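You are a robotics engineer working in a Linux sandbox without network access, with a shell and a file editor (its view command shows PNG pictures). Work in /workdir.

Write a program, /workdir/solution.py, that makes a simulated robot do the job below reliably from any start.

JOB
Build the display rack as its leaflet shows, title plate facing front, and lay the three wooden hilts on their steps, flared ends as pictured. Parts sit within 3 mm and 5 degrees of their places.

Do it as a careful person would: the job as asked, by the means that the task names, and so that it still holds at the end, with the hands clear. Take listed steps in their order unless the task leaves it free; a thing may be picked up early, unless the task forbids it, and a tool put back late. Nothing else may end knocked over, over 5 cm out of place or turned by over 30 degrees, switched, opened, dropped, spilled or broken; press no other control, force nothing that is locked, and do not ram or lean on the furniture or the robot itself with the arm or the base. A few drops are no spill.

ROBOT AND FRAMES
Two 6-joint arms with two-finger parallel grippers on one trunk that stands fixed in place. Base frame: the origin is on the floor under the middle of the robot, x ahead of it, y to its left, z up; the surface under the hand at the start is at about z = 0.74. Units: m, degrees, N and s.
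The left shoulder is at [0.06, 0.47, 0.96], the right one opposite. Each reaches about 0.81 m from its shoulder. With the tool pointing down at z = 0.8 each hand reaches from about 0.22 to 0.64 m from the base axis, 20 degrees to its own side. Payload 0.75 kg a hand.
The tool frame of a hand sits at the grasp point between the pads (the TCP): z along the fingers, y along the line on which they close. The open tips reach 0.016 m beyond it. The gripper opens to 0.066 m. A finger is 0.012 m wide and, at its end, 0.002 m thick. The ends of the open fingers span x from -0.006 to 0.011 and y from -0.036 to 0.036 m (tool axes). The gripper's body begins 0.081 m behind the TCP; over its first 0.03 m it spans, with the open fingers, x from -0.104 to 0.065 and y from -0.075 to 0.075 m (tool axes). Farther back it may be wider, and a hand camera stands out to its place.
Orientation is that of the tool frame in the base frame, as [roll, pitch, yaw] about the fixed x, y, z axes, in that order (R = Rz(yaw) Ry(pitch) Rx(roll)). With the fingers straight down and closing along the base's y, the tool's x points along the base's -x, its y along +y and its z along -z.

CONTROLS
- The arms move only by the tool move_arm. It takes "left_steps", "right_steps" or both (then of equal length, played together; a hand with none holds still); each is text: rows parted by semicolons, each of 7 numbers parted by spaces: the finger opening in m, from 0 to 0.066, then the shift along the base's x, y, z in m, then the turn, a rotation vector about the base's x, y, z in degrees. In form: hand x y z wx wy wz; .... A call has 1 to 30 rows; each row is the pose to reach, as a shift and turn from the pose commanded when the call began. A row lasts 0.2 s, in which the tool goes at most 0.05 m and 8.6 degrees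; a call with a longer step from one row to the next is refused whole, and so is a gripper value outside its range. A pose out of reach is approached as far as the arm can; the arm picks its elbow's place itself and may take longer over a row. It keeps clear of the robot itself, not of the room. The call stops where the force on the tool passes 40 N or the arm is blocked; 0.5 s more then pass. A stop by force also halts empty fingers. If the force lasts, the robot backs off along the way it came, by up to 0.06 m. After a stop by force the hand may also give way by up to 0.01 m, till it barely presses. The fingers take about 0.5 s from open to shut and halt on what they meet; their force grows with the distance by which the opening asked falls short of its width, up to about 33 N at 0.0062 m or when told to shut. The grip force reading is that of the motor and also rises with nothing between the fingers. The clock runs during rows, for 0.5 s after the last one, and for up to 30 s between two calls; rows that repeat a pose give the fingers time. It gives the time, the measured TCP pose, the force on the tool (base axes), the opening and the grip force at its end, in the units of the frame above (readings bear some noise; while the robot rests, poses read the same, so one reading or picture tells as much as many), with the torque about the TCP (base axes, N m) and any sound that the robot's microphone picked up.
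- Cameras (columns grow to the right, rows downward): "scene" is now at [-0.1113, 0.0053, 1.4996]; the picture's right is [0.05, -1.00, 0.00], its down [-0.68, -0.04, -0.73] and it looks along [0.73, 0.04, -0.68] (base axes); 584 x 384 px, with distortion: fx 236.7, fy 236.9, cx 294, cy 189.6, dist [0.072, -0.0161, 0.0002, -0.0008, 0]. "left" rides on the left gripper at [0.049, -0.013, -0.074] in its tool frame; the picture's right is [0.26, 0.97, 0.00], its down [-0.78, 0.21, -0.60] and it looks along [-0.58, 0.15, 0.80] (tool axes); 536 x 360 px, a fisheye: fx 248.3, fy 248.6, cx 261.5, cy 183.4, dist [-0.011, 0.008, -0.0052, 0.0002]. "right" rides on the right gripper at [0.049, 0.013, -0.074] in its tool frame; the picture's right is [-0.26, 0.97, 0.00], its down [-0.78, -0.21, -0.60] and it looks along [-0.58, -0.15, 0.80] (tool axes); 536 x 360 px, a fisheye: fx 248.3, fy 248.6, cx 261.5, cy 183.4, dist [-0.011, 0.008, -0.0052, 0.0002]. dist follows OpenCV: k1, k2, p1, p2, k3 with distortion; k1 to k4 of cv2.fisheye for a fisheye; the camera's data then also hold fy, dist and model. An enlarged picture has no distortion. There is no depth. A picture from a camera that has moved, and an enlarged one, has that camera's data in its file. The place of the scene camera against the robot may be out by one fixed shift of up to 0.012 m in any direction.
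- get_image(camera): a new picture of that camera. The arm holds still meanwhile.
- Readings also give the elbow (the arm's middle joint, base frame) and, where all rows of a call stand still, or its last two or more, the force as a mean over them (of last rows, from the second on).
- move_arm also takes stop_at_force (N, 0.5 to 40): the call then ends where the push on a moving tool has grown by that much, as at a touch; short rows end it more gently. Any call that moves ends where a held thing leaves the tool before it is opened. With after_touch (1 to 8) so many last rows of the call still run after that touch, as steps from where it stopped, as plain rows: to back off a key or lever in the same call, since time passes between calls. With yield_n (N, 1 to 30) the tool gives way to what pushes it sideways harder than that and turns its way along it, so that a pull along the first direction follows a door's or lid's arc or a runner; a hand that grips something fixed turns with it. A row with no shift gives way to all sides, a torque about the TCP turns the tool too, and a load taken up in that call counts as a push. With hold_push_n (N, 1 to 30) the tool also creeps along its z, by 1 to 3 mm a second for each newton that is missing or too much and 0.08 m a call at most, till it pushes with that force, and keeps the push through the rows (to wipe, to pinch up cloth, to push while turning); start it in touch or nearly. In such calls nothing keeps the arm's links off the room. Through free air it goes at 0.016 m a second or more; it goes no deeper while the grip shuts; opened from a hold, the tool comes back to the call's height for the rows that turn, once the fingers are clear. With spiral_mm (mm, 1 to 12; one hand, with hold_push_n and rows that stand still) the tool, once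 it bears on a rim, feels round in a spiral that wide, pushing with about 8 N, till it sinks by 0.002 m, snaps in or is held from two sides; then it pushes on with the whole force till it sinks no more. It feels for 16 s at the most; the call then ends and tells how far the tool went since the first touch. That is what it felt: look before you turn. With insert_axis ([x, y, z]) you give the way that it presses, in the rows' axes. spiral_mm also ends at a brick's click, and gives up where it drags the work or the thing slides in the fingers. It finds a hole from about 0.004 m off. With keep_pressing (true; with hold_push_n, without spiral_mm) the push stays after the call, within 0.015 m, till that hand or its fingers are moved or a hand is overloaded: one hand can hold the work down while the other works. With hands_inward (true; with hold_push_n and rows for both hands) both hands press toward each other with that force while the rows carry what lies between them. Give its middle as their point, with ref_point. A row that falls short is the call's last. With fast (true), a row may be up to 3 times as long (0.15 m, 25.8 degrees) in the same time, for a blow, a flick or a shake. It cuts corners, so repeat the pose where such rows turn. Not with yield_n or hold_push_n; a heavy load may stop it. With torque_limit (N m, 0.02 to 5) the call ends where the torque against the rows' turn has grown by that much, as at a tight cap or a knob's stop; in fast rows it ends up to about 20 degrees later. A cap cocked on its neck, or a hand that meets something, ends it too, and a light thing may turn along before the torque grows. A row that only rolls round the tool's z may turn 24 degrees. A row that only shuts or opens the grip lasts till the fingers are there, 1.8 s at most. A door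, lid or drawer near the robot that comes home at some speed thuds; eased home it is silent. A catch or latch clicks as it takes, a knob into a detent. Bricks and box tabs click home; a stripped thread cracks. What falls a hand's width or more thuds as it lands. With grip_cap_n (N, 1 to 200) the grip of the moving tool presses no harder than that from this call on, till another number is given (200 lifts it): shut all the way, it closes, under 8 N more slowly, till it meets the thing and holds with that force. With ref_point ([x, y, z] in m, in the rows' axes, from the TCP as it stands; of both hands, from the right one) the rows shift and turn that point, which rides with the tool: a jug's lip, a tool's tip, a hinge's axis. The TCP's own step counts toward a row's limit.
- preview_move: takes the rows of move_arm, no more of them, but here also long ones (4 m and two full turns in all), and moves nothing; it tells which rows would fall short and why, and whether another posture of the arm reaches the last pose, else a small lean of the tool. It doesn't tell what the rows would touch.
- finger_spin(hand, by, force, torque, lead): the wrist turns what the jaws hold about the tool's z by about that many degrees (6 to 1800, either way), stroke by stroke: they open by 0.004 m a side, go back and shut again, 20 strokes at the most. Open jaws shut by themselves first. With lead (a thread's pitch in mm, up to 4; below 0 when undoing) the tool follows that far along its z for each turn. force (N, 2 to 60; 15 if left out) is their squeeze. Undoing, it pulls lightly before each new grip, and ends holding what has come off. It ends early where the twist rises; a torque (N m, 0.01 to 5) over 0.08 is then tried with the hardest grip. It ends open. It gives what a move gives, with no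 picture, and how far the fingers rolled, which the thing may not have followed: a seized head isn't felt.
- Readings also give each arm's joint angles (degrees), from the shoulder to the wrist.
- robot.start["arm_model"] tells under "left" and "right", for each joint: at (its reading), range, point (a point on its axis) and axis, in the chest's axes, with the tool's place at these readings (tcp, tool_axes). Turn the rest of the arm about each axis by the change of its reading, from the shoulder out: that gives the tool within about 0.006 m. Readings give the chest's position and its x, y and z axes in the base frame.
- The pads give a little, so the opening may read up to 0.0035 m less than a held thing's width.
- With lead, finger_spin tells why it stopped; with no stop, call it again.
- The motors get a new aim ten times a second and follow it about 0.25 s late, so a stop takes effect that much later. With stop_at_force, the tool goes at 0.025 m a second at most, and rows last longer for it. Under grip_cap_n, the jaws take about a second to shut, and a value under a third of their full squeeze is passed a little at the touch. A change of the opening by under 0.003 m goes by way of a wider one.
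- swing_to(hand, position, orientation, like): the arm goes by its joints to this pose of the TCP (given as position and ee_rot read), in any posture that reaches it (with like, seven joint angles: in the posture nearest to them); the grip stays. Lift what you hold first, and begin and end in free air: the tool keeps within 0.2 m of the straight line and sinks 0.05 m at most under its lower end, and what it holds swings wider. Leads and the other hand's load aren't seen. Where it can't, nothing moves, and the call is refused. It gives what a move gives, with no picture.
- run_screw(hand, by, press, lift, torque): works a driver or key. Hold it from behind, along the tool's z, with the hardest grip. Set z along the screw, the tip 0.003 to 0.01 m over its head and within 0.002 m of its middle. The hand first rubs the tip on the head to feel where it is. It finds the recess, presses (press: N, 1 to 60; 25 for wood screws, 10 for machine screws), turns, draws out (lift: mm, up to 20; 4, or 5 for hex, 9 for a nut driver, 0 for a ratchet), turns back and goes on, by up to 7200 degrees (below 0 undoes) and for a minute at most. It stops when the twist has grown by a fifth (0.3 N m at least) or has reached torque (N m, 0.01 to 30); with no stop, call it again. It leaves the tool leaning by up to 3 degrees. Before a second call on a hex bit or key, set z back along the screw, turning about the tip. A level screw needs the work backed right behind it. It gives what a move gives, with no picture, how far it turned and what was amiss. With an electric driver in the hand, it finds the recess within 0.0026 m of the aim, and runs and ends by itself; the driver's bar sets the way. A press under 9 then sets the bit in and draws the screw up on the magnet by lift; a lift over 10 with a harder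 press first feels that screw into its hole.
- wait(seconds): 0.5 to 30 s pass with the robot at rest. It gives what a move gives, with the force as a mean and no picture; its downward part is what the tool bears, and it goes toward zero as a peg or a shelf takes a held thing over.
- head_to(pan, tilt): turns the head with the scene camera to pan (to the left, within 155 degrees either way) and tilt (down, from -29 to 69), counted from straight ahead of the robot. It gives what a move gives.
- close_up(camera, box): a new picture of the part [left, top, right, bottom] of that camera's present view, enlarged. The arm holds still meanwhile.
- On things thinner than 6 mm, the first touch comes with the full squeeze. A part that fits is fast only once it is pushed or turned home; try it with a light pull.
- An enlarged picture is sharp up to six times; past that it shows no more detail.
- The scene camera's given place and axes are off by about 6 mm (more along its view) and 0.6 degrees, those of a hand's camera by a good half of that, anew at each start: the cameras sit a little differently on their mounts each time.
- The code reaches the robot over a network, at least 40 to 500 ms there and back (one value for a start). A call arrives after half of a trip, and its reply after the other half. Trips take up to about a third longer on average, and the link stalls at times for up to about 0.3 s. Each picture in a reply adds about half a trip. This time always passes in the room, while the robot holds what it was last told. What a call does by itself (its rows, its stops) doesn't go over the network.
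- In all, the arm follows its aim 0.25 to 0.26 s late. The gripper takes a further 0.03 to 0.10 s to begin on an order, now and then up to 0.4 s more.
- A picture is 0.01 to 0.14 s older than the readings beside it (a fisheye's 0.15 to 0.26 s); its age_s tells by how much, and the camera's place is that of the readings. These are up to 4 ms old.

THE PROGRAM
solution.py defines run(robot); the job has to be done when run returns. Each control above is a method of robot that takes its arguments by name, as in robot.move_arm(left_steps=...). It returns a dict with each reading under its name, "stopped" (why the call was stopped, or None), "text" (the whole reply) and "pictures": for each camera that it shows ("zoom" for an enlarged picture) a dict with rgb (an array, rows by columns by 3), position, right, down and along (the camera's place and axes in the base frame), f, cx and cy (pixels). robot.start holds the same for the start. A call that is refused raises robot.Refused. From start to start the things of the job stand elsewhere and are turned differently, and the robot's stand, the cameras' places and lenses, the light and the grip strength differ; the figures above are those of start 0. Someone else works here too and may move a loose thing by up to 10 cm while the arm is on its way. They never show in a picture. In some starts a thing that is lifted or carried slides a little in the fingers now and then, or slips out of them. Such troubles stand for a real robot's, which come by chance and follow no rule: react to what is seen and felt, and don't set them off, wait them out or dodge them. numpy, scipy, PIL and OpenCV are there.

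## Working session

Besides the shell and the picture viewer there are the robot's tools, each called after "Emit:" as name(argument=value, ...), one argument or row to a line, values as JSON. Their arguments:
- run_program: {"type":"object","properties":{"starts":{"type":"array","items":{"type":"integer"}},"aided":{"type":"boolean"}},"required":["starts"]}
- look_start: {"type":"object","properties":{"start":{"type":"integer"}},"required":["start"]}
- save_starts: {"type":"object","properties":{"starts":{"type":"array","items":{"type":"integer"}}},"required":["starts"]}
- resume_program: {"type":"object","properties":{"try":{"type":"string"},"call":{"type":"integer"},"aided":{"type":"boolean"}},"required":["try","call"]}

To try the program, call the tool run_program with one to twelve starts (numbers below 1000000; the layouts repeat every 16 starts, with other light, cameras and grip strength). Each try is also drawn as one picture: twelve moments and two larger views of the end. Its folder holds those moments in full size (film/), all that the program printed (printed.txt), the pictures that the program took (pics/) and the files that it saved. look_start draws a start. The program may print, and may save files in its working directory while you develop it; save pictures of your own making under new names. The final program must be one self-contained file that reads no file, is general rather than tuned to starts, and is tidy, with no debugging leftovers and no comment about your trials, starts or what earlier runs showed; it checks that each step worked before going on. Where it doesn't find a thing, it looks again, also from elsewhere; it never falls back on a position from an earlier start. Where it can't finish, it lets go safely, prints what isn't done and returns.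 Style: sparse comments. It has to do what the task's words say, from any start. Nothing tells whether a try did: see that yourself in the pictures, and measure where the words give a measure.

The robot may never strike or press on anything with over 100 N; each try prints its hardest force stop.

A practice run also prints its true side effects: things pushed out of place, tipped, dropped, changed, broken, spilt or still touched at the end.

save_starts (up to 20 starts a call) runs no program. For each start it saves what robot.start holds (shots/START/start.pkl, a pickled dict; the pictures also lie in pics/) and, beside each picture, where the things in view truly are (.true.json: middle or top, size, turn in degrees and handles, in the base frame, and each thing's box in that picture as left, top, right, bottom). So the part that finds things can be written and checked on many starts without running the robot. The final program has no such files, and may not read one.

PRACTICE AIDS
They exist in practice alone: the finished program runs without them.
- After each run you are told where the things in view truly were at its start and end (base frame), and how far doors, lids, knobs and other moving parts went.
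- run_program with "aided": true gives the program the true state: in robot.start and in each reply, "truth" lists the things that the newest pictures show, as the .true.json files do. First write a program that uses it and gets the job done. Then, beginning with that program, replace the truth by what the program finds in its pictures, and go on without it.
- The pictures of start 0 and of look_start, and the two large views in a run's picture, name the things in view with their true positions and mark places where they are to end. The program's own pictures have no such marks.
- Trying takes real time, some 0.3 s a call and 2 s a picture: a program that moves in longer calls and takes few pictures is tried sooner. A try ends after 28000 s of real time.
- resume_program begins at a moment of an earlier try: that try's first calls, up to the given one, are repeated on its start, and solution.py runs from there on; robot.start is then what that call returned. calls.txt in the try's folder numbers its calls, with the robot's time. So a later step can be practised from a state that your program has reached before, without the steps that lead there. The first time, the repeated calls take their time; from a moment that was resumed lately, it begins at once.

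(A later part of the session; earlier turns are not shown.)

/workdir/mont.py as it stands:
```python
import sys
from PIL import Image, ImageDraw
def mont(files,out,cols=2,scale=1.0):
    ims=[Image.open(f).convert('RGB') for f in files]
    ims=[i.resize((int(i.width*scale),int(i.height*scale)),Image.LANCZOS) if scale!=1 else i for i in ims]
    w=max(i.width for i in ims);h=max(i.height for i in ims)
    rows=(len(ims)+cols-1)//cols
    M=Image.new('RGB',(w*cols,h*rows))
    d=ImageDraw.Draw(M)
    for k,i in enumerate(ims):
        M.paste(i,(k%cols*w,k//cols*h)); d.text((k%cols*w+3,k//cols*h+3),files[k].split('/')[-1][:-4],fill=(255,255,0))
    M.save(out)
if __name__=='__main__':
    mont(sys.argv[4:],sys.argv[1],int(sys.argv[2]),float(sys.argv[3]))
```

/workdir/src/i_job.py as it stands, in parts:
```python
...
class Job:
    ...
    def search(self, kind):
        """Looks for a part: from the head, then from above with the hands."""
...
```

```bash
cd /workdir && rm -f tmp/a.png; ./py mont.py tmp/a.png 2 1.4 runs/017_start32/o_0101.jpg runs/017_start32/o_0108.jpg runs/017_start32/o_0113.jpg runs/017_start32/o_0144.jpg; awk '/===== rail/{f=1} f' runs/017_start32/trace.txt | grep -v inch | cut -c1-200 | sed -n '20,75p' | grep -v 'host 0.00/0 \[0. 0. 0.\] | host 0.00/0'
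```

```text
   PUSH 190 h -9.0->-4.2 aim [0.2 0.  0.2] err [3.3  0.   1.07] rot [ 0.18 -0.16 -0.27] dq [0.58 0.06 0.09] F [-5. -4.  2.]
 RECOVER 196 <run_path>.Trouble: the rail doesn't go in [23.3, 27.900000000000002]
-- state 196 rail t=337
 set_in 196 rail right tilt 44 az   85 camz -1.0 [26. 41. 85. 56. 43. 73.]
   PUSH 211 h -9.0->-4.0 aim [-0.  0.  0.] err [ 2.98  0.   -1.75] rot [-0.33 -0.17 -0.22] dq [0.75 0.15 0.45] F [-6. -5.  2.]
   PUSH 236 h -9.0->-4.1 aim [-0.   0.   0.2] err [-0.64  0.   -0.95] rot [-0.01  0.33 -0.06] dq [0.66 0.15 0.18] F [-9. -3.  2.]
   PUSH 249 h -9.0->-4.2 aim [-0.  0.  0.] err [ 3.41  0.   -2.16] rot [-0.31 -0.04 -0.47] dq [0.85 0.23 0.31] F [-6. -3.  2.]
   PUSH 274 h -9.0->-4.3 aim [0.2 0.  0.2] err [3.02 0.   0.39] rot [-0.07 -0.2  -0.15] dq [0.71 0.15 0.67] F [-9. -5.  2.]
 RECOVER 286 <run_path>.Trouble: the rail doesn't go in [23.3, 27.900000000000002]
 put_down 286
 search 291 rail
  hunt 9.7s {} [('rail', np.float64(0.9), [72, -392, 7], 0)]
-- state 298 rail t=454
  look 300 r q0.73/469 cam [ 1.2 -2.5 -4.2 -0.5 -0.2 -0.1] | rail 0.87/127 [-0.1  0.8 -1.8  0.2  0.3 -0.2] 0.8s
  look 302 r q0.72/382 cam [ 0.1 -0.2  0.9 -0.2  0.1  0.1] | rail 0.81/142 [-0.9 -0.5  0.3 -0.1  0.3 -0. ] 0.7s
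 close_on 302 right rail tilt 45 az   90 camz -1.0 at [-42.   0.  -0.] w 24 centre [  71.2 -393.5    5.2]
   closed 306 width 23.3 off [ 1.84 -4.48  1.76 -0.23 -0.29 -0.13]
  look 309 r q0.71/464 cam [ 0.1 -1.3  1.1 -0.6  0.2  0.1] | rail 0.83/144 [-0.4  1.1  1.5 -0.3 -1.5  0.8] 0.8s
-- state 309 rail t=485
 set_in 309 rail right tilt 43 az   90 camz -1.0 [31. 47. 73. 53. 46. 86.]
  look 311 r q0.65/456 cam [ 0.7 -0.4 -2.4  0.5 -0.3 -0.2] | rail 0.79/144 [ 0.2 -0.1 -0.1  0.1  0.4 -0. ] | host 0.84/9 [ 0.  -0.2 -0.3] | host 0.00/0 [0. 0. 0.] 1.2s
  look 314 r q0.66/430 cam [-1.4  0.7  2.1 -0.2  0.1 -0. ] | rail 0.76/144 [-0.  -0.2  0.6  0.1 -0.3 -0.2] | host 0.84/23 [-0.2 -0.1  0.2] | host 0.00/0 [0. 0. 0.] 1.0s
   PUSH 318 h -9.0->-2.8 aim [-0.  0.  0.] err [1.73 0.   0.79] rot [-0.   -0.08 -0.03] dq [0.35 0.25 0.62] F [-11.  -8.   4.]
  look 321 r q0.66/435 cam [-0.  -0.3  0.7 -0.1 -0.1 -0. ] | rail 0.75/144 [-0.   0.   0.2 -0.  -0.2  0. ] | host 0.76/27 [-0.2 -0.2 -0. ] | host 0.00/0 [0. 0. 0.] 1.0s
   PUSH 325 h -9.0->-10.7 aim [-0.2  0.   0.2] err [1.18 0.   1.4 ] rot [ 0.03 -0.16  0.04] dq [1.26 0.48 1.35] F [-1. -1.  1.]
  look 327 r q0.70/536 cam [ 0.   0.3  1.2 -0.1 -0.3  0.1] | rail 0.76/123 [-0.3 -0.4  0.6  0.3 -0.7 -0.3] | host 0.79/190 [0.7 0.3 0.1] | host 0.75/14 [-0.  -0.   0.1] 1.2s
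  look 330 r q0.72/543 cam [ 0.1 -0.6  0.4 -0.2 -0.1  0. ] | rail 0.77/120 [-0.1  0.   0.1  0.2 -0.2 -0. ] | host 0.82/198 [ 0.1 -0.1 -0.1] | host 0.76/16 [-0. -0.  0.] 1.4s
   home 330 True [-0.49  0.43 -0.41  0.51  0.52 -0.76] w 23.3
  look 334 r q0.73/616 cam [-0.3 -1.6 -0.2 -0.3  0.  -0.1] | rail 0.77/97 [ 0.8 -0.5 -0.4 -0.2  0.3  0.3] | host 0.84/203 [ 0.1 -0.4 -0.5] | host 0.80/32 [-0.  -0.1 -0.1] 1.5s
   result [-0.2   1.98 -0.27  0.08  0.31 -0.51] merit 0.77
-- state 334 rail t=520
  look 336 r q0.70/536 cam [ 0.2 -1.2 -1.8 -0.4 -0.3 -0.1] | rail 0.88/88 [ 0.8 -0.5  4.1 -1.7 -3.3 -0.2] 1.2s
  look 338 r q0.71/566 cam [-0.1 -0.7  0.2 -0.5 -0.3 -0. ] | rail 0.83/101 [ 0.1  0.1  0.4 -0.5 -0.1  0.1] 1.2s
 close_on 338 right rail tilt 49 az   88 camz -1.0 at [-104.    0.   -0.] w 24 centre [ 60.7 -64.7  69. ]
   closed 342 width 23.3 off [-0.11  0.22 -0.59 -0.05  0.3   0.01]
```

View /workdir/tmp/a.png

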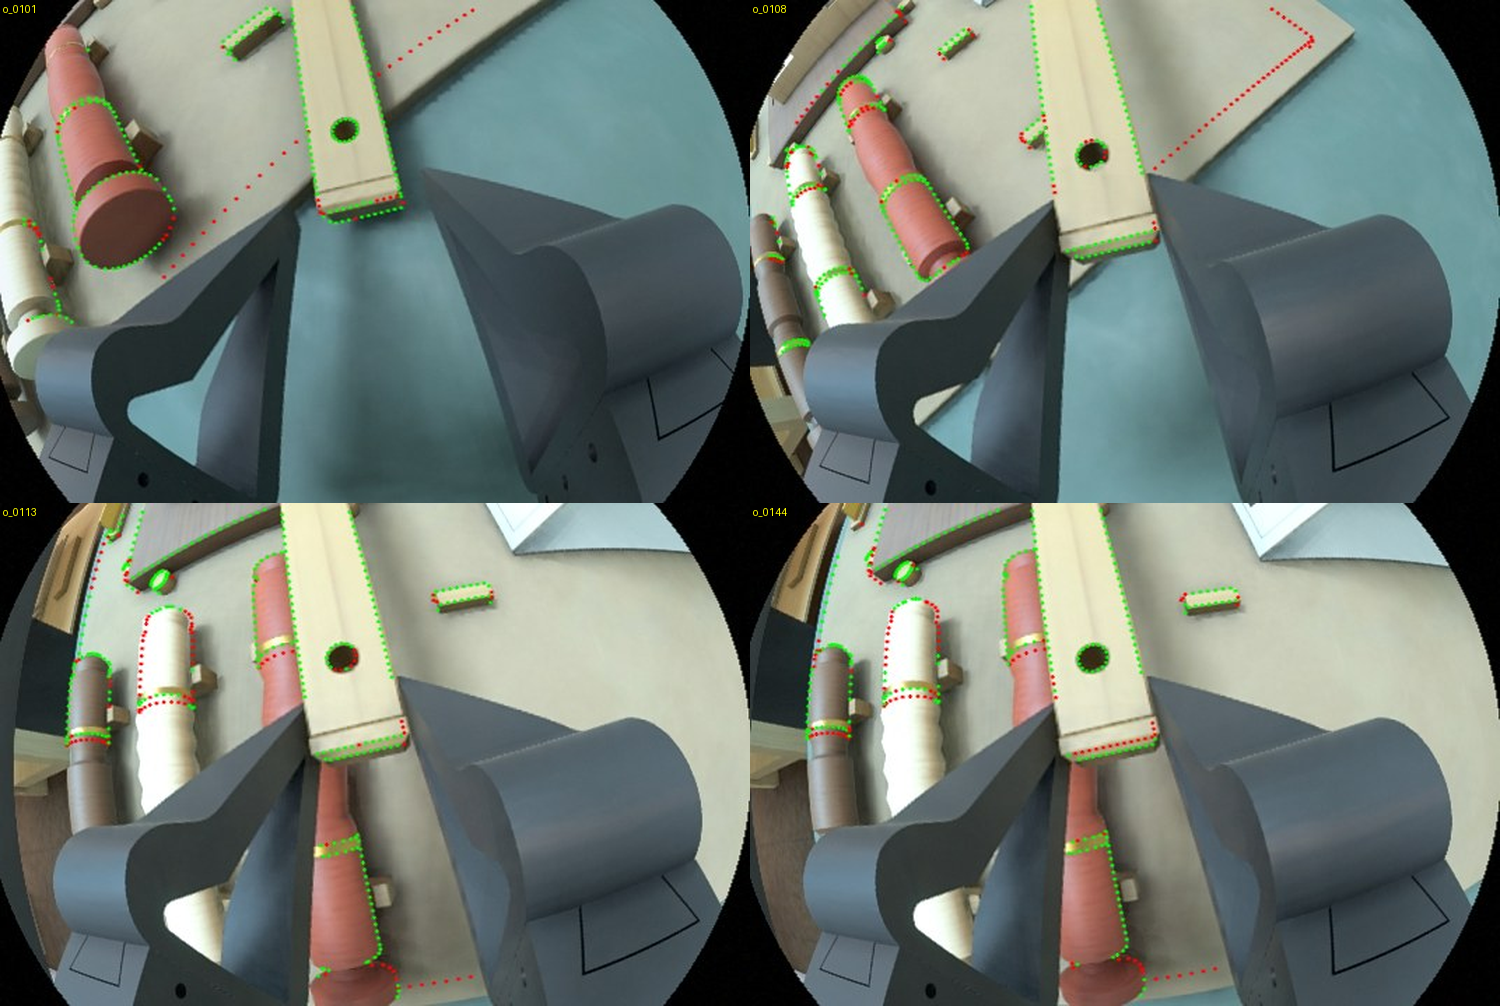

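```bash
cd /workdir && awk '/state 334 rail/{f=1} f' runs/017_start32/trace.txt | cut -c1-230 | sed -n '5,200p' | grep -v ' inch' | head -40
```

```text
   closed 342 width 23.3 off [-0.11  0.22 -0.59 -0.05  0.3   0.01]
  look 343 r q0.72/497 cam [ 0.7 -1.3  1.3 -0.3 -0.1  0.1] | rail 0.82/105 [-0.9  0.8  1.  -0.7  0.6  0.5] 1.1s
-- state 343 rail t=532
 set_in 343 rail right tilt 46 az   91 camz -1.0 [31. 49. 72. 56. 45. 83.]
  look 346 r q0.73/490 cam [ 0.2 -1.   0.4 -0.2 -0.1 -0. ] | rail 0.84/107 [-0.2 -0.4  1.9 -0.4 -0.9 -0.3] | host 0.82/114 [-0.1  0.5  0.4] | host 0.00/1 [0. 0. 0.] 1.3s
  look 352 r q0.74/483 cam [ 0.2 -1.2  0.1 -0.3 -0.1 -0. ] | rail 0.87/105 [-0.2 -1.9  3.1 -0.1 -1.5 -1. ] | host 0.80/111 [-0.7 -1.2 -0.5] | host 0.00/0 [0. 0. 0.] 1.2s
  look 358 r q0.73/480 cam [ 0.3 -0.4 -0.2 -0.2 -0.2 -0.1] | rail 0.84/108 [-0.2 -0.1  4.7 -0.1 -2.4 -0.1] | host 0.84/94 [0.2 0.2 0.2] | host 0.00/0 [0. 0. 0.] 0.9s
  look 364 r q0.76/471 cam [ 0.1 -0.8  0.2 -0.2 -0.  -0.1] | rail 0.85/104 [-0.1 -0.9  1.7 -0.  -0.7 -0.5] | host 0.86/96 [ 0.  -0.1  0. ] | host 0.00/0 [0. 0. 0.] 1.2s
   PUSH 368 h -9.0->0.8 aim [-0.  0.  0.] err [-1.14  0.   -1.18] rot [0.96 0.39 1.92] dq [0.22 1.94 2.79] F [-7. -6.  5.]
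  look 371 r q0.72/452 cam [ 0.4 -1.4  0.3 -0.4 -0.3  0. ] | rail 0.81/96 [-0.8  0.8  5.6 -0.1 -2.5  0.5] | host 0.79/95 [-0.3  0.4  0.7] | host 0.00/0 [0. 0. 0.] 0.7s
  look 377 r q0.73/466 cam [-0.1 -0.9 -0.6 -0.1 -0.  -0.1] | rail 0.81/95 [-0.  -0.1  0.3 -0.1 -0.1 -0. ] | host 0.85/100 [ 0.1 -0.  -0.6] | host 0.00/0 [0. 0. 0.] 1.0s
   PUSH 381 h -9.0->1.1 aim [-0.  0.  0.] err [-1.55  0.   -2.29] rot [0.97 0.4  1.55] dq [0.36 1.8  2.15] F [-11. -10.   7.]
  look 384 r q0.72/444 cam [ 0.4 -1.   0.1 -0.3 -0.2  0. ] | rail 0.79/95 [-0.1 -0.1  5.7  0.  -3.3 -0.1] | host 0.75/89 [-0.3  0.2  0.4] | host 0.00/0 [0. 0. 0.] 1.2s
  look 390 r q0.74/442 cam [-0.1 -0.4 -0.3 -0.1 -0.1 -0.2] | rail 0.81/94 [ 0.  -0.6  1.6 -0.  -1.  -0.3] | host 0.84/90 [ 0.3  0.1 -0.2] | host 0.00/0 [0. 0. 0.] 1.0s
  look 396 r q0.71/424 cam [ 0.1 -0.6 -0.4 -0.2 -0.1 -0. ] | rail 0.80/90 [-0.  -1.1  2.5  0.  -1.4 -0.6] | host 0.78/86 [-0.3 -0.6 -0.4] | host 0.00/0 [0. 0. 0.] 1.1s
  look 402 r q0.73/413 cam [ 0.  -0.8 -0.4 -0.1 -0.1 -0. ] | rail 0.82/91 [-0.1 -1.3  2.8  0.1 -1.5 -0.7] | host 0.81/77 [ 0.1 -0.2 -0.2] | host 0.00/0 [0. 0. 0.] 1.2s
  look 408 r q0.73/403 cam [ 0.2 -0.8 -0.3 -0.1 -0.1 -0. ] | rail 0.80/90 [-0.  -0.7  2.4  0.  -1.3 -0.4] | host 0.85/74 [ 0.2  0.1 -0. ] | host 0.00/0 [0. 0. 0.] 1.2s
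  look 414 r q0.70/388 cam [ 0.1 -0.9 -0.7 -0.2 -0.1 -0. ] | rail 0.80/90 [-0.1 -0.3  2.3  0.  -1.3 -0.2] | host 0.83/68 [-0.1 -0.2 -0.2] | host 0.00/0 [0. 0. 0.] 1.0s
   PUSH 418 h -9.0->2.2 aim [-0.  0.  0.] err [-2.43  0.   -2.67] rot [0.88 0.48 1.96] dq [0.26 1.68 2.15] F [-9. -9.  6.]
  look 421 r q0.71/376 cam [ 0.2 -0.5 -0.3 -0.  -0.1 -0.1] | rail 0.81/92 [-0.2 -0.5  5.8  0.1 -2.9 -0.3] | host 0.79/65 [0.1 0.1 0.2] | host 0.00/0 [0. 0. 0.] 1.0s
   PUSH 425 h -9.0->-3.8 aim [0.2 0.  0. ] err [ 1.31  0.   -0.8 ] rot [-0.16  0.44 -0.3 ] dq [0.04 0.59 1.  ] F [-8. -9.  3.]
  look 428 r q0.64/392 cam [ 0.6 -1.3 -0.6 -0.2 -0.2 -0. ] | rail 0.78/94 [ 0.2 -1.5  1.4  0.  -0.8 -0.8] | host 0.72/74 [-0.4 -0.4 -0. ] | host 0.00/0 [0. 0. 0.] 1.2s
   PUSH 432 h -9.0->1.2 aim [-0.2  0.   0. ] err [-1.61  0.   -5.59] rot [-0.05  0.87  1.14] dq [0.45 2.23 2.98] F [-7. -6.  5.]
 RECOVER 432 <run_path>.Trouble: the rail doesn't go in [23.5, 27.900000000000002]
-- state 432 rail t=636
 set_in 432 rail right tilt 25 az   98 camz -1.0 [ 30.  46.  69.  26.  56. 101.]
  look 434 r q0.63/267 cam [ 0.7  0.4 -3.  -0.3 -0.2  0.2] | rail 0.75/91 [ -7.3   6.   33.2   1.2 -18.7   3.3] | host 0.00/0 [0. 0. 0.] | host 0.00/0 [0. 0. 0.] 1.0s
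  look 437 r q0.55/249 cam [-0.2 -1.8  1.  -0.2  0.4  0.3] | rail 0.47/90 [ 3.4  0.4 12.3  0.7 -5.6  0.1] | host 0.00/0 [0. 0. 0.] | host 0.00/0 [0. 0. 0.] 0.9s
  look 443 r q0.66/93 cam [-0.   0.2 -0.8  0.  -0.   0. ] | rail 0.49/93 [-2.7 -0.6 18.5  0.8 -9.8 -0.2] | host 0.00/0 [0. 0. 0.] | host 0.00/0 [0. 0. 0.] 0.7s
  look 449 r q0.63/98 cam [-0.2  0.3 -0.6 -0.  -0.1  0. ] | rail 0.28/98 [ 0.7 -0.5  9.9  1.6 -4.8  0. ] | host 0.00/0 [0. 0. 0.] | host 0.00/0 [0. 0. 0.] 1.3s
 RECOVER 449 <run_path>.Trouble: the rail can't be seen in the fingers [23.0, 27.900000000000002]
 put_down 449
```

```bash
cd /workdir && for s in 36 38; do echo == $s; awk '/===== rail/{f=1} f' runs/017_start$s/trace.txt | grep -v -e ' inch' -e ' look ' | cut -c1-150 | head -70; done
```

```text
== 36
===== rail 139
-- state 139 rail t=310
 close_on 145 right rail tilt 30 az   98 camz -0.4 at [-28.   0.   0.] w 24 centre [ 111.9 -305.6   17.1]
   closed 149 width 22.9 off [ 0.67 -1.14 -0.47 -0.09 -0.11 -0.1 ]
-- state 152 rail t=343
 set_in 152 rail right tilt 30 az   93 camz -0.4 [ 26.  42.  76.  35.  53. -82.]
   PUSH 190 h -9.0->-1.8 aim [-0.  0.  0.] err [2.37 0.   0.36] rot [ 0.   -0.41 -0.14] dq [0.31 0.06 0.14] F [-3. -4.  2.]
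   PUSH 208 h -9.0->-2.0 aim [-0.   0.   0.2] err [ 2.13  0.   -1.16] rot [-0.18  0.08 -0.23] dq [0.49 0.35 0.58] F [-10.  -5.   2.]
   PUSH 221 h -9.0->-1.7 aim [-0.2  0.   0. ] err [ 2.22  0.   -0.02] rot [-0.03 -0.1  -0.17] dq [0.35 0.13 0.35] F [-9. -7.  2.]
   PUSH 234 h -9.0->-1.2 aim [-0.4  0.  -0.2] err [ 2.04  0.   -2.07] rot [-0.3   0.03 -0.13] dq [0.39 0.41 0.66] F [-9. -6.  2.]
 RECOVER 240 <run_path>.Trouble: the rail doesn't go in [22.9, 27.900000000000002]
-- state 240 rail t=472
 set_in 240 rail right tilt 27 az   90 camz -0.4 [ 28.  42.  75.  30.  52. -76.]
   PUSH 255 h -9.0->-1.1 aim [-0.  0.  0.] err [ 1.65  0.   -1.52] rot [-0.46  0.03 -0.15] dq [0.4  0.27 0.61] F [-9. -6.  1.]
   PUSH 273 h -9.0->-0.5 aim [-0.   0.   0.2] err [ 0.    0.   -0.05] rot [-0.21  0.17  0.03] dq [0.36 0.23 0.76] F [-8. -5.  1.]
   PUSH 292 h -9.0->-0.7 aim [0.2 0.  0. ] err [ 3.73  0.   -0.88] rot [-0.39 -0.53 -0.29] dq [0.38 0.02 0.13] F [-6. -5.  2.]
   PUSH 299 h -9.0->-0.6 aim [-0.4  0.   0.2] err [ 1.65  0.   -0.86] rot [-0.25 -0.2  -0.  ] dq [0.37 0.19 0.48] F [-8. -6.  2.]
   PUSH 306 h -9.0->-0.6 aim [-0.6  0.   0.2] err [ 1.75  0.   -0.34] rot [-0.45 -0.17  0.11] dq [0.34 0.09 0.62] F [-9. -6.  1.]
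 RECOVER 330 <run_path>.Trouble: the rail doesn't go in [22.9, 27.900000000000002]
 put_down 330
 search 335 rail
  hunt 7.8s {} [('rail', np.float64(0.87), [142, -389, 7], 0)]
-- state 342 rail t=617
 close_on 346 right rail tilt 47 az   47 camz -1.0 at [-78.   0.  -0.] w 24 centre [ 142.1 -388.9    8.2]
   closed 350 width 22.9 off [ 1.31 -0.64  0.4  -0.12 -0.4   0.02]
-- state 353 rail t=652
 set_in 353 rail right tilt 47 az   89 camz -1.0 [16. 39. 90. 61. 52. 69.]
   PUSH 362 h -9.0->-1.7 aim [-0.  0. -0.] err [ 1.99  0.   -1.89] rot [-0.18 -0.06 -0.15] dq [ 0.41 -0.    0.03] F [-6. -4.  1.]
   PUSH 387 h -9.0->-1.8 aim [-0.   0.   0.2] err [ 2.16  0.   -2.12] rot [-0.22  0.03 -0.21] dq [0.38 0.19 0.17] F [-9. -5.  2.]
   PUSH 400 h -9.0->-1.4 aim [-0.2  0.  -0. ] err [ 2.99  0.   -1.52] rot [-0.24 -0.22 -0.28] dq [ 0.44 -0.    0.01] F [-4. -5.  2.]
   PUSH 407 h -9.0->-2.2 aim [-0.4  0.   0. ] err [ 1.77  0.   -1.04] rot [-0.16 -0.31 -0.12] dq [0.62 0.06 0.02] F [-6. -5.  2.]
   PUSH 413 h -9.0->-2.1 aim [-0.4  0.  -0. ] err [ 1.81  0.   -1.97] rot [-0.25 -0.09 -0.17] dq [0.53 0.12 0.05] F [-7. -6.  2.]
   PUSH 419 h -9.0->-2.1 aim [-0.6  0.   0. ] err [ 2.44  0.   -2.35] rot [-0.32 -0.38  0.07] dq [0.69 0.09 0.09] F [-2. -5.  1.]
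 RECOVER 443 <run_path>.Trouble: the rail doesn't go in [22.7, 27.900000000000002]
-- state 443 rail t=779
 set_in 443 rail right tilt 46 az   88 camz -1.0 [16. 38. 92. 61. 50. 67.]
   PUSH 452 h -9.0->-2.6 aim [-0.  0. -0.] err [ 0.23  0.   -0.86] rot [-0.17 -0.14  0.08] dq [ 0.43 -0.01  0.06] F [-5. -3.  1.]
   PUSH 465 h -9.0->-2.2 aim [ 0.2  0.  -0.2] err [ 2.46  0.   -0.74] rot [ 0.07 -0.14 -0.22] dq [0.42 0.09 0.05] F [-9. -5.  3.]
   PUSH 484 h -9.0->-2.4 aim [-0.2  0.  -0.2] err [1.69 0.   0.16] rot [ 0.08 -0.2  -0.01] dq [0.35 0.07 0.06] F [-7. -5.  2.]
   PUSH 490 h -9.0->-1.8 aim [-0.  0.  0.] err [4.19 0.   0.86] rot [-0.07 -0.11 -0.26] dq [ 0.67 -0.03  0.53] F [-7. -4.  1.]
   PUSH 515 h -9.0->-1.5 aim [-0.   0.  -0.4] err [5.19 0.   1.15] rot [ 0.17 -0.39 -0.4 ] dq [0.16 0.08 0.03] F [-3. -4.  2.]
   PUSH 528 h -9.0->-9.0 aim [-0.6  0.   0.2] err [-1.   0.   0.3] rot [-0.05  0.01  0.37] dq [1.21 0.08 0.25] F [-6. -1.  1.]
   home 546 True [0.22 1.33 0.85 0.57 0.33 0.74] w 22.8
   result [-0.12  1.97  1.21  2.27 -0.09  0.38] merit 0.88
-- state 550 rail t=929
 close_on 554 right rail tilt 49 az   88 camz -1.0 at [-104.    0.   -0.] w 24 centre [ 60.9 -65.3  69.3]
   closed 558 width 23.4 off [ 1.98  0.94  0.24 -0.04 -0.17 -0.01]
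-- state 559 rail t=944
 set_in 559 rail right tilt 45 az   90 camz -1.0 [21. 41. 86. 60. 49. 74.]
   PUSH 566 h -9.0->-2.0 aim [-0.  0. -0.] err [ 1.51  0.   -2.17] rot [-0.26  0.1  -0.1 ] dq [0.53 0.17 0.48] F [-11.  -9.   3.]
   PUSH 585 h -9.0->5.3 aim [-0.   0.   0.2] err [0.26 0.   0.4 ] rot [-0.14  0.1   0.27] dq [-0.    0.01  0.11] F [-4. -1. -2.]
   PUSH 609 h -9.0->2.2 aim [-0.   0.   0.2] err [-0.4   0.   -1.59] rot [1.14 0.25 1.  ] dq [0.27 1.51 1.36] F [-10.  -5.   5.]
   PUSH 622 h -9.0->3.0 aim [-0.6  0.   0.2] err [ 0.19  0.   -1.11] rot [1.63 0.68 0.8 ] dq [0.59 1.56 1.01] F [-8. -4.  6.]
   PUSH 635 h -9.0->-3.7 aim [-0.6  0.   0.4] err [ 1.79  0.   -0.33] rot [ 0.    0.19 -0.26] dq [0.54 0.33 0.62] F [-7. -8.  3.]
   PUSH 642 h -9.0->0.9 aim [-0.2  0.   0.6] err [-1.04  0.   -1.98] rot [0.85 0.69 0.74] dq [0.48 1.4  1.11] F [-6. -3.  4.]
   PUSH 649 h -9.0->-3.4 aim [0.4 0.  0.6] err [ 0.43  0.   -2.47] rot [-0.51  0.05 -0.05] dq [0.41 0.26 0.54] F [-8. -7.  2.]
 RECOVER 649 <run_path>.Trouble: the rail doesn't go in [23.3, 27.900000000000002]
 put_down 649
 search 654 rail
  hunt 7.8s {} []
  hunt 33.1s {'thorough': True, 'enough': 0.55} []
  hunt 0.2s {'thorough': True, 'enough': 0.55} []
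  hunt 0.2s {'thorough': True, 'enough': 0.55} []
  hunt 0.2s {'thorough': True, 'enough': 0.55} []
  hunt 0.2s {'thorough': True, 'enough': 0.55} []
  hunt 0.2s {'thorough': True, 'enough': 0.55} []
  hunt 0.2s {'thorough': True, 'enough': 0.55} []
  hunt 0.3s {'thorough': True, 'enough': 0.55} []
  hunt 0.3s {'thorough': True, 'enough': 0.55} []
  hunt 0.2s {'thorough': True, 'enough': 0.55} []
== 38
===== rail 147
-- state 147 rail t=293
 close_on 152 right rail tilt 31 az   94 camz -0.4 at [-28.   0.   0.] w 24 centre [ 112.2 -304.1   15.9]
   closed 156 width 23.1 off [ 1.18  0.36  0.23 -0.12 -0.26  0.38]
-- state 159 rail t=325
 set_in 159 rail right tilt 30 az   92 camz -0.4 [ 40.  45.  69.  30.  51. -70.]
   PUSH 168 h -9.0->-2.5 aim [-0.  0. -0.] err [ 1.64  0.   -2.39] rot [-0.42  0.17 -0.05] dq [0.33 0.65 1.06] F [-8. -7.  3.]
   PUSH 199 h -9.0->-1.7 aim [-0.2  0.  -0. ] err [ 1.04  0.   -0.87] rot [-0.22  0.01  0.02] dq [0.29 0.35 0.77] F [-8. -7.  1.]
   PUSH 206 h -9.0->-2.0 aim [-0.2  0.   0.2] err [ 2.68  0.   -2.49] rot [-0.64  0.26 -0.35] dq [0.33 0.64 1.03] F [-7. -9.  2.]
   PUSH 231 h -9.0->-2.4 aim [-0.2  0.  -0. ] err [ 2.25  0.   -0.77] rot [-0.21  0.06 -0.18] dq [0.34 0.53 1.04] F [-8. -8.  2.]
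   PUSH 238 h -9.0->-2.9 aim [-0.4  0.   0.2] err [ 3.45  0.   -1.21] rot [-0.19  0.16 -0.29] dq [0.43 0.74 1.28] F [-9. -8.  2.]
   PUSH 245 h -9.0->-1.9 aim [-0.6  0.  -0. ] err [ 2.85  0.   -1.35] rot [-0.44  0.09 -0.14] dq [0.31 0.57 1.24] F [-8. -8.  2.]
   PUSH 251 h -9.0->-2.7 aim [-0.6  0.   0.2] err [ 2.54  0.   -0.31] rot [-0.11 -0.19 -0.12] dq [0.45 0.45 0.87] F [-7. -7.  2.]
 RECOVER 251 <run_path>.Trouble: the rail doesn't go in [23.099999999999998, 28.5]
-- state 251 rail t=455
 set_in 251 rail right tilt 26 az   90 camz -0.5 [ 41.  46.  67.  23.  52. -64.]
   PUSH 260 h -9.0->-3.3 aim [-0.  0. -0.] err [ 1.08  0.   -2.29] rot [-0.44  0.06 -0.26] dq [0.59 0.47 0.7 ] F [-6. -8.  2.]
   PUSH 267 h -9.0->-3.4 aim [-0.2  0.  -0. ] err [ 2.11  0.   -0.84] rot [-0.2  -0.27  0.05] dq [0.48 0.51 1.17] F [-7. -7.  3.]
   PUSH 274 h -9.0->-3.5 aim [-0.  0. -0.] err [ 0.76  0.   -1.5 ] rot [-0.28  0.29 -0.13] dq [0.58 0.62 1.06] F [-7. -8.  0.]
   PUSH 281 h -9.0->-3.2 aim [-0.2  0.  -0. ] err [ 2.73  0.   -0.95] rot [-0.16 -0.22 -0.01] dq [0.45 0.55 0.88] F [-7. -8.  2.]
   PUSH 287 h -9.0->-3.0 aim [-0.4  0.  -0.2] err [ 2.24  0.   -1.  ] rot [-0.04  0.41 -0.4 ] dq [0.4  0.64 1.03] F [-7. -7.  1.]
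   PUSH 294 h -9.0->-2.9 aim [-0.4  0.  -0.6] err [ 0.41  0.   -1.73] rot [-0.36  0.07 -0.12] dq [0.59 0.43 0.67] F [-7. -7.  1.]
   PUSH 312 h -9.0->-2.5 aim [-0.   0.   0.6] err [ 2.03  0.   -1.43] rot [-0.18 -0.08 -0.07] dq [0.38 0.67 0.98] F [-7. -8.  3.]
   PUSH 325 h -9.0->-2.6 aim [-0.6  0.  -0.4] err [ 0.66  0.   -2.89] rot [-0.64  0.15  0.24] dq [0.46 0.82 1.38] F [-7. -8.  3.]
   PUSH 338 h -9.0->-2.1 aim [-0.4  0.  -0.8] err [ 1.6   0.   -2.76] rot [-0.57  0.08 -0.25] dq [0.36 0.55 0.76] F [-7. -8.  2.]
 RECOVER 344 <run_path>.Trouble: the rail doesn't go in [23.099999999999998, 28.5]
 put_down 344
 search 349 rail
  hunt 9.6s {} [('rail', np.float64(0.88), [143, -389, 7], 0)]
-- state 356 rail t=606
 close_on 360 right rail tilt 30 az   90 camz -0.4 at [-60.   0.   0.] w 24 centre [ 142.9 -387.4    6.2]
   closed 364 width 22.9 off [-1.63  0.16 -0.69  0.02  0.07  0.08]
-- state 367 rail t=642
 set_in 367 rail right tilt 28 az   91 camz -0.4 [ 37.  41.  77.  29.  49. -73.]
   PUSH 382 h -9.0->-4.7 aim [-0.  0. -0.] err [ 3.12  0.   -0.16] rot [-0.14 -0.32 -0.17] dq [0.7  0.4  0.92] F [-5. -4.  2.]
   PUSH 389 h -9.0->-4.7 aim [-0.   0.   0.2] err [ 0.8   0.   -0.55] rot [-0.19  0.12 -0.06] dq [0.71 0.33 0.51] F [-6. -5.  3.]
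   PUSH 396 h -9.0->-4.7 aim [-0.  0. -0.] err [ 2.49  0.   -1.32] rot [-0.32 -0.11 -0.08] dq [0.76 0.66 1.22] F [-7. -5.  1.]
   PUSH 409 h -9.0->-4.6 aim [-0.2  0.  -0.2] err [ 2.06  0.   -0.42] rot [-0.35 -0.36 -0.09] dq [0.79 0.28 0.99] F [-8. -6.  3.]
   PUSH 415 h -9.0->-4.4 aim [-0.2  0.  -0. ] err [ 1.86  0.   -1.2 ] rot [-0.2   0.33 -0.59] dq [0.8  0.43 0.72] F [-7. -5.  2.]
   PUSH 428 h -9.0->-4.1 aim [ 0.2  0.  -0.2] err [ 2.31  0.   -1.09] rot [-0.25 -0.15 -0.1 ] dq [0.67 0.31 0.62] F [-3. -4.  2.]
   PUSH 447 h -9.0->-4.5 aim [ 0.4  0.  -0.6] err [ 2.85  0.   -0.44] rot [-0.11 -0.52 -0.03] dq [0.74 0.33 0.71] F [-3. -4.  2.]
   PUSH 454 h -9.0->-4.2 aim [ 0.4  0.  -0.2] err [1.31 0.   0.24] rot [ 0.07 -0.31  0.07] dq [0.44 0.37 0.5 ] F [-6. -6.  1.]
   PUSH 461 h -9.0->-4.8 aim [-0.8  0.  -0. ] err [ 3.33  0.   -1.26] rot [-0.16  0.41 -0.43] dq [0.37 0.95 1.42] F [-7. -6.  2.]
 RECOVER 461 <run_path>.Trouble: the rail doesn't go in [22.599999999999998, 28.5]
-- state 461 rail t=802
 set_in 461 rail right tilt 29 az   91 camz -0.4 [ 37.  41.  77.  31.  48. -75.]
 RECOVER 470 <run_path>.Trouble: the right arm can't get there in a straight line [22.599999999999998, 28.5]
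 put_down 470
 search 475 rail
  hunt 8.2s {} [('rail', np.float64(0.88), [127, -411, 7], 1)]
-- state 482 rail t=847
 close_on 486 right rail tilt 45 az   48 camz -1.0 at [-60.   0.  -0.] w 24 centre [ 126.6 -409.7    5.6]
   closed 490 width 23.1 off [ 0.87  0.51 -0.22  0.05  0.2  -0.04]
 RECOVER 492 <run_path>.Trouble: the rail slipped out [0.0, 28.5]
 search 493 rail
  hunt 10.4s {} [('rail', np.float64(0.87), [124, -415, 7], 0)]
-- state 500 rail t=890
 close_on 504 right rail tilt 45 az   51 camz -1.0 at [-42.   0.  -0.] w 24 centre [ 122.9 -413.9    5.6]
   closed 508 width 23.2 off [-0.3  -0.21 -0.48 -0.06 -0.01 -0.09]
-- state 511 rail t=927
 set_in 511 rail right tilt 43 az   91 camz -1.0 [35. 41. 83. 53. 44. 84.]
   PUSH 550 h -9.0->-8.7 aim [-0.  0. -0.] err [0.27 0.   1.43] rot [ 0.37 -0.01 -0.08] dq [1.08 0.39 0.51] F [-6. -4.  1.]
   home 555 True [ 1.21  0.17 -0.27  2.28 -0.29  0.6 ] w 23.1
   result [ 3.91 -0.7  -1.76  4.95 -0.1   1.19] merit 0.23
 search 559 rail
  hunt 10.4s {} []
  hunt 35.3s {'thorough': True, 'enough': 0.55} []
  hunt 0.3s {'thorough': True, 'enough': 0.55} []
  hunt 0.3s {'thorough': True, 'enough': 0.55} []
  hunt 0.2s {'thorough': True, 'enough': 0.55} []
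```

```bash
cd /workdir && ls runs/017_start32/pics | head -20; ls runs/017_start32/pics | wc -l; cat runs/017_start32/calls.txt | sed -n '99,104p' | cut -c1-200; cat shots/0/pics/000_scene.true.json | head -c 1500; cat dev.py
```

```text
000_left.json
000_left.png
000_right.json
000_right.png
000_scene.json
000_scene.png
007_scene.json
007_scene.png
008_zoom.json
008_zoom.png
009_zoom.json
009_zoom.png
010_zoom.json
010_zoom.png
011_zoom.json
011_zoom.png
012_zoom.json
012_zoom.png
013_zoom.json
013_zoom.png
202
99 221.9 s get_image
100 224.4 s move_arm
101 224.4 s get_image
102 225.9 s move_arm
103 226.7 s move_arm
104 227.7 s move_arm
{"time_s": 0.0, "things": [{"name": "stepped upright", "centre": [0.513, 0.275, 0.805], "size": [0.019, 0.15, 0.105], "yaw": -90.0, "tilt": 0, "foot_top_z": [0.753, 0.858], "box": [230, 183, 244, 227]}, {"name": "stepped upright", "centre": [0.513, 0.345, 0.805], "size": [0.019, 0.15, 0.105], "yaw": -90.0, "tilt": 0, "foot_top_z": [0.753, 0.858], "box": [211, 183, 227, 226]}, {"name": "oak tie rail", "centre": [0.606, -0.305, 0.759], "size": [0.232, 0.024, 0.014], "yaw": -122.0, "tilt": 0, "foot_top_z": [0.752, 0.766]}, {"name": "locking peg", "centre": [0.337, 0.307, 0.782], "size": [0.021, 0.021, 0.06], "yaw": -108.0, "tilt": 0, "foot_top_z": [0.752, 0.812], "box": [213, 241, 221, 253]}, {"name": "locking peg", "centre": [0.39, 0.445, 0.782], "size": [0.021, 0.021, 0.06], "yaw": -73.0, "tilt": 0, "foot_top_z": [0.752, 0.812], "box": [178, 227, 188, 239]}, {"name": "hilt saddle", "centre": [0.284, 0.264, 0.768], "size": [0.016, 0.042, 0.031], "yaw": 83.0, "tilt": 3, "foot_top_z": [0.751, 0.784], "box": [220, 256, 231, 271]}, {"name": "hilt saddle", "centre": [0.292, 0.161, 0.767], "size": [0.016, 0.042, 0.031], "yaw": -70.0, "tilt": 0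, "foot_top_z": [0.752, 0.783], "box": [253, 255, 261, 269]}, {"name": "hilt saddle", "centre": [0.45, 0.516, 0.754], "size": [0.016, 0.042, 0.031], "yaw": 179.0, "tilt": 29, "foot_top_z": [0.73, 0.778], "box": [166, 220, 179, 229]}, {"name": "hilt saddle", "centre": [0.649, 0.289, 0.767], "size": [0.016, 0.042, 0.031], "yaw": -85.0, "tilt": 0, import json,pickle,glob,os,sys
def _load(*names):
    for n in names:
        exec(compile(open('/workdir/src/'+n+'.py').read(),n+'.py','exec'),globals())
_load(*sorted(os.path.basename(f)[:-3] for f in glob.glob('/workdir/src/*.py')))
np.set_printoptions(precision=2,suppress=True,linewidth=200)
def loadpic(n):
    c=json.load(open(n+'.json')); c['rgb']=cv2.imread(n+'.png')[...,::-1].copy(); return c
def draw(view,marks,scale=2,crop=None,gain=1.0,dots=True):
    im=view.rgb
    if gain!=1: im=(255*(im/255.)**(1/gain)).astype(np.uint8)
    im=cv2.resize(im[...,::-1],None,fx=scale,fy=scale,interpolation=cv2.INTER_CUBIC)
    for m in marks:
        if m.view is not view: continue
        uv=view.project(apply(m.thing.world,m.P))
        sup=getattr(m,'support',np.zeros(len(m)))
        for p,s in zip(uv,sup):
            q=(p+0.5)*scale-0.5
            cv2.circle(im,(int(q[0]*16),int(q[1]*16)),14,(0,255,0) if s>0.4 else (0,0,255),-1,cv2.LINE_AA,4)
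    if crop is not None:
        l,t,r,b=[int(c*scale) for c in crop]; im=im[t:b,l:r]
    return im
def sheet(ims,cols,out='/workdir/tmp/a.png'):
    w=max(i.shape[1] for i in ims);h=max(i.shape[0] for i in ims)
    M=np.zeros((h*((len(ims)+cols-1)//cols),w*cols,3),np.uint8)
    for k,i in enumerate(ims): M[k//cols*h:k//cols*h+i.shape[0],k%cols*w:k%cols*w+i.shape[1]]=i
    cv2.imwrite(out,M)
```

```bash
cd /workdir && cat > tmp/v.py <<'E'
import cv2,sys,numpy as np
# v.py scale cols file:l,t,r,b ...
sc=float(sys.argv[1]); cols=int(sys.argv[2]); ims=[]
for a in sys.argv[3:]:
    f,_,c=a.partition(':'); im=cv2.imread(f)
    if c: l,t,r,b=map(int,c.split(',')); im=im[t:b,l:r]
    im=cv2.resize(im,None,fx=sc,fy=sc,interpolation=cv2.INTER_CUBIC); cv2.putText(im,f.split('/')[-1],(2,12),0,0.4,(0,255,255)); ims.append(im)
w=max(i.shape[1] for i in ims);h=max(i.shape[0] for i in ims)
M=np.zeros((h*((len(ims)+cols-1)//cols),w*cols,3),np.uint8)
for k,i in enumerate(ims): M[k//cols*h:k//cols*h+i.shape[0],k%cols*w:k%cols*w+i.shape[1]]=i
cv2.imwrite('/workdir/tmp/a.png',M)
E
ls runs/017_start32/pics/*right.png | sed -n '1,60p' | xargs -n1 basename | tr '\n' ' '; rm -f tmp/a.png; ./py tmp/v.py 5 2 runs/017_start32/pics/101_right.png:190,80,330,180 runs/017_start32/pics/144_right.png:190,100,330,200 runs/017_start32/pics/321_right.png:150,0,290,100 runs/017_start32/pics/327_right.png:170,0,310,100
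```

```text
000_right.png 016_right.png 019_right.png 023_right.png 118_right.png 120_right.png 128_right.png 130_right.png 134_right.png 140_right.png 147_right.png 153_right.png 160_right.png 167_right.png 174_right.png 180_right.png 187_right.png 193_right.png 199_right.png 206_right.png 212_right.png 220_right.png 225_right.png 228_right.png 235_right.png 242_right.png 248_right.png 255_right.png 261_right.png 269_right.png 275_right.png 282_right.png 289_right.png 295_right.png 301_right.png 309_right.png 315_right.png 333_right.png 335_right.png 343_right.png 345_right.png 348_right.png 355_right.png 362_right.png 365_right.png 369_right.png 371_right.png 373_right.png 379_right.png 382_right.png 388_right.png 394_right.png 400_right.png 408_right.png 414_right.png 421_right.png 427_right.png 434_right.png 440_right.png 446_right.png [ WARN:0@0.027] global loadsave.cpp:275 findDecoder imread_('runs/017_start32/pics/101_right.png'): can't open/read file: check file path/integrity
Traceback (most recent call last):
  File "/workdir/tmp/v.py", line 6, in <module>
    if c: l,t,r,b=map(int,c.split(',')); im=im[t:b,l:r]
                                            ~~^^^^^^^^^
TypeError: 'NoneType' object is not subscriptable
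```

View /workdir/tmp/a.png

```text
The path /workdir/tmp/a.png does not exist. Please provide a valid path.
```

```bash
cd /workdir && cat > tmp/pic.py <<'E'
import sys,glob,re,os
def picmap(run):
    """call number -> picture path (without extension)"""
    calls=[int(l.split()[0]) for l in open(run+'/calls.txt') if re.search('get_image|close_up',l)]
    pics=[p[:-4] for p in sorted(glob.glob(run+'/pics/*.png'),key=lambda p:int(os.path.basename(p).split('_')[0])) if not os.path.basename(p).startswith('000')]
    return dict(zip(calls[-len(pics):],pics))
if __name__=='__main__':
    m=picmap(sys.argv[1]); print(' '.join(m[int(a.split(':')[0])]+'.png'+(':'+a.split(':')[1] if ':' in a else '') for a in sys.argv[2:]))
E
rm -f tmp/a.png; ./py tmp/v.py 5 2 $(./py tmp/pic.py runs/017_start32 101:190,80,330,180 144:190,100,330,200 321:150,0,290,100 327:170,0,310,100)
```

```text
(no output)
```

View /workdir/tmp/a.png

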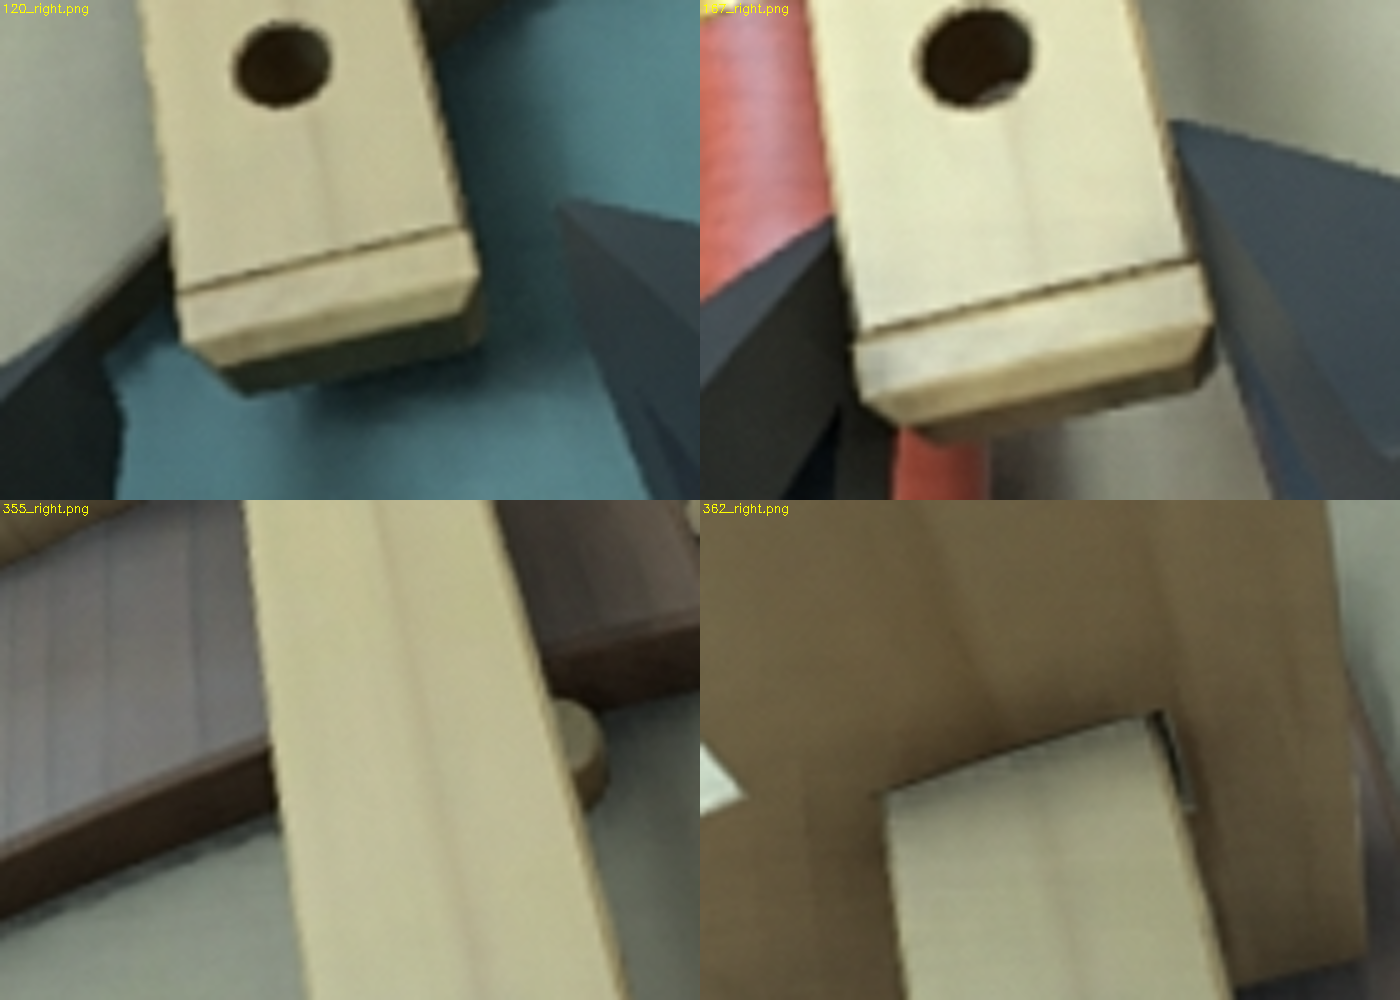

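```bash
cd /workdir && grep -A22 'set_in 159' runs/017_start38/trace.txt | cut -c1-200; rm -f tmp/a.png; ./py tmp/v.py 1.4 2 runs/017_start38/o_0164.jpg runs/017_start38/o_0171.jpg runs/017_start36/o_0193.jpg runs/017_start38/o_0559.jpg
```

```text
 set_in 159 rail right tilt 30 az   92 camz -0.4 [ 40.  45.  69.  30.  51. -70.]
  look 161 r q0.61/398 cam [-0.5 -0.7  0.6 -0.4  0.3  0.2] | rail 0.82/118 [-0.   0.   0.1 -0.2  0.  -0. ] | host 0.71/31 [0.  0.  0.2] | host 0.85/6 [ 0.  -0.  -0.4] 1.5s
  look 164 r q0.69/352 cam [-0.3  0.2 -0.3 -0.3  0.1 -0.1] | rail 0.82/118 [ 0. -0.  0.  0. -0. -0.] | host 0.82/25 [ 0.1 -0.1  0.3] | host 0.68/6 [-0.  -0.  -0.6] 1.5s
   inch 165 h 4.0->3.8 aim [ 0.5  0.  -0. ] err [ 0.77  0.   -0.23] rot [-0.08  0.01 -0.15] dq [0.88 0.08 0.44] F [-7. -4.  0.]
   inch 166 h 1.8->1.2 aim [ 0.1  0.  -0. ] err [1.06 0.   1.07] rot [ 0.08  0.03 -0.19] dq [0.25 0.04 0.23] F [-4. -4.  2.]
   inch 167 h 0.9->0.3 aim [-0.  0. -0.] err [ 0.17  0.   -0.05] rot [-0.01 -0.36  0.22] dq [0.16 0.09 0.  ] F [-4. -3.  2.]
   PUSH 168 h -9.0->-2.5 aim [-0.  0. -0.] err [ 1.64  0.   -2.39] rot [-0.42  0.17 -0.05] dq [0.33 0.65 1.06] F [-8. -7.  3.]
  look 171 r q0.68/368 cam [-0.1  0.1 -0.  -0.1  0.1 -0.1] | rail 0.80/113 [-0.   0.1  0.8  0.3 -1.6  0.1] | host 0.86/30 [-0.  -0.   0.2] | host 0.92/7 [-0.  -0.  -0.3] 1.4s
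   inch 172 h 4.0->3.6 aim [ 0.3  0.  -0. ] err [ 0.27  0.   -1.32] rot [-0.23  0.05  0.05] dq [1.37 0.14 1.26] F [-4. -3.  0.]
   inch 173 h 1.8->1.3 aim [-0.1  0.  -0. ] err [0.88 0.   0.93] rot [ 0.33 -0.22  0.2 ] dq [0.06 0.01 0.01] F [-2. -2.  0.]
   inch 174 h 0.9->1.3 aim [-0.2  0.  -0. ] err [ 0.38  0.   -1.13] rot [-0.12 -0.05  0.  ] dq [ 0.21  0.02 -0.01] F [-1. -2. -0.]
  look 177 r q0.68/341 cam [-0.2  0.2  0.3  0.   0.1  0. ] | rail 0.76/112 [-0.   0.  -0.1  0.1  0.1  0. ] | host 0.79/29 [0.  0.  0.2] | host 0.95/6 [0. 0. 0.] 1.0s
   inch 178 h 4.0->4.6 aim [ 0.3  0.  -0. ] err [ 1.05  0.   -0.49] rot [-0.24 -0.04 -0.06] dq [0.37 0.05 0.05] F [-3. -3.  0.]
   inch 179 h 1.8->1.4 aim [-0.1  0.  -0. ] err [1.91 0.   2.13] rot [ 0.42  0.13 -0.4 ] dq [0.13 0.01 0.  ] F [-3. -3.  1.]
   inch 180 h 0.9->1.0 aim [-0.2  0.  -0. ] err [-1.23  0.   -0.78] rot [-0.31 -0.47  0.51] dq [ 0.4  -0.    0.02] F [-4. -2.  0.]
  look 183 r q0.68/356 cam [ 0.1 -0.3 -0.3 -0.2  0.  -0.1] | rail 0.79/113 [-0.  -0.   0.   0.2  0.1 -0. ] | host 0.79/34 [0.  0.  0.3] | host 0.55/5 [-0.  -0.  -0.5] 1.1s
   inch 184 h 4.0->5.1 aim [ 0.3  0.  -0. ] err [ 0.11  0.   -1.9 ] rot [-0.29  0.12 -0.17] dq [ 0.79 -0.01  0.31] F [-5. -3. -0.]
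   inch 185 h 1.8->1.4 aim [-0.1  0.  -0. ] err [1.28 0.   0.69] rot [-0.1  -0.05 -0.26] dq [ 0.35 -0.    0.42] F [-6. -4.  0.]
   inch 186 h 0.9->0.2 aim [-0.2  0.  -0. ] err [0.93 0.   1.24] rot [ 0.11 -0.32  0.05] dq [0.06 0.07 0.05] F [-5. -2.  1.]
  look 189 r q0.68/356 cam [-0.2  0.3  0.2  0.   0.   0. ] | rail 0.77/111 [-0.   0.1  0.1  0.   0.   0. ] | host 0.80/33 [ 0.1  0.  -0.1] | host 0.88/7 [0.  0.  0.3] 1.4s
   inch 190 h 4.0->3.6 aim [ 0.3  0.  -0. ] err [ 0.9   0.   -0.15] rot [-0.06  0.29 -0.22] dq [0.36 0.42 0.68] F [-7. -4.  2.]
   inch 191 h 1.8->1.5 aim [-0.1  0.  -0. ] err [1.05 0.   0.29] rot [ 0.03 -0.12 -0.01] dq [0.24 0.01 0.04] F [-5. -4.  1.]
   inch 192 h 0.9->0.9 aim [-0.2  0.  -0. ] err [-1.03  0.   -0.51] rot [-0.12 -0.04  0.32] dq [0.16 0.02 0.01] F [-5. -3.  1.]
```

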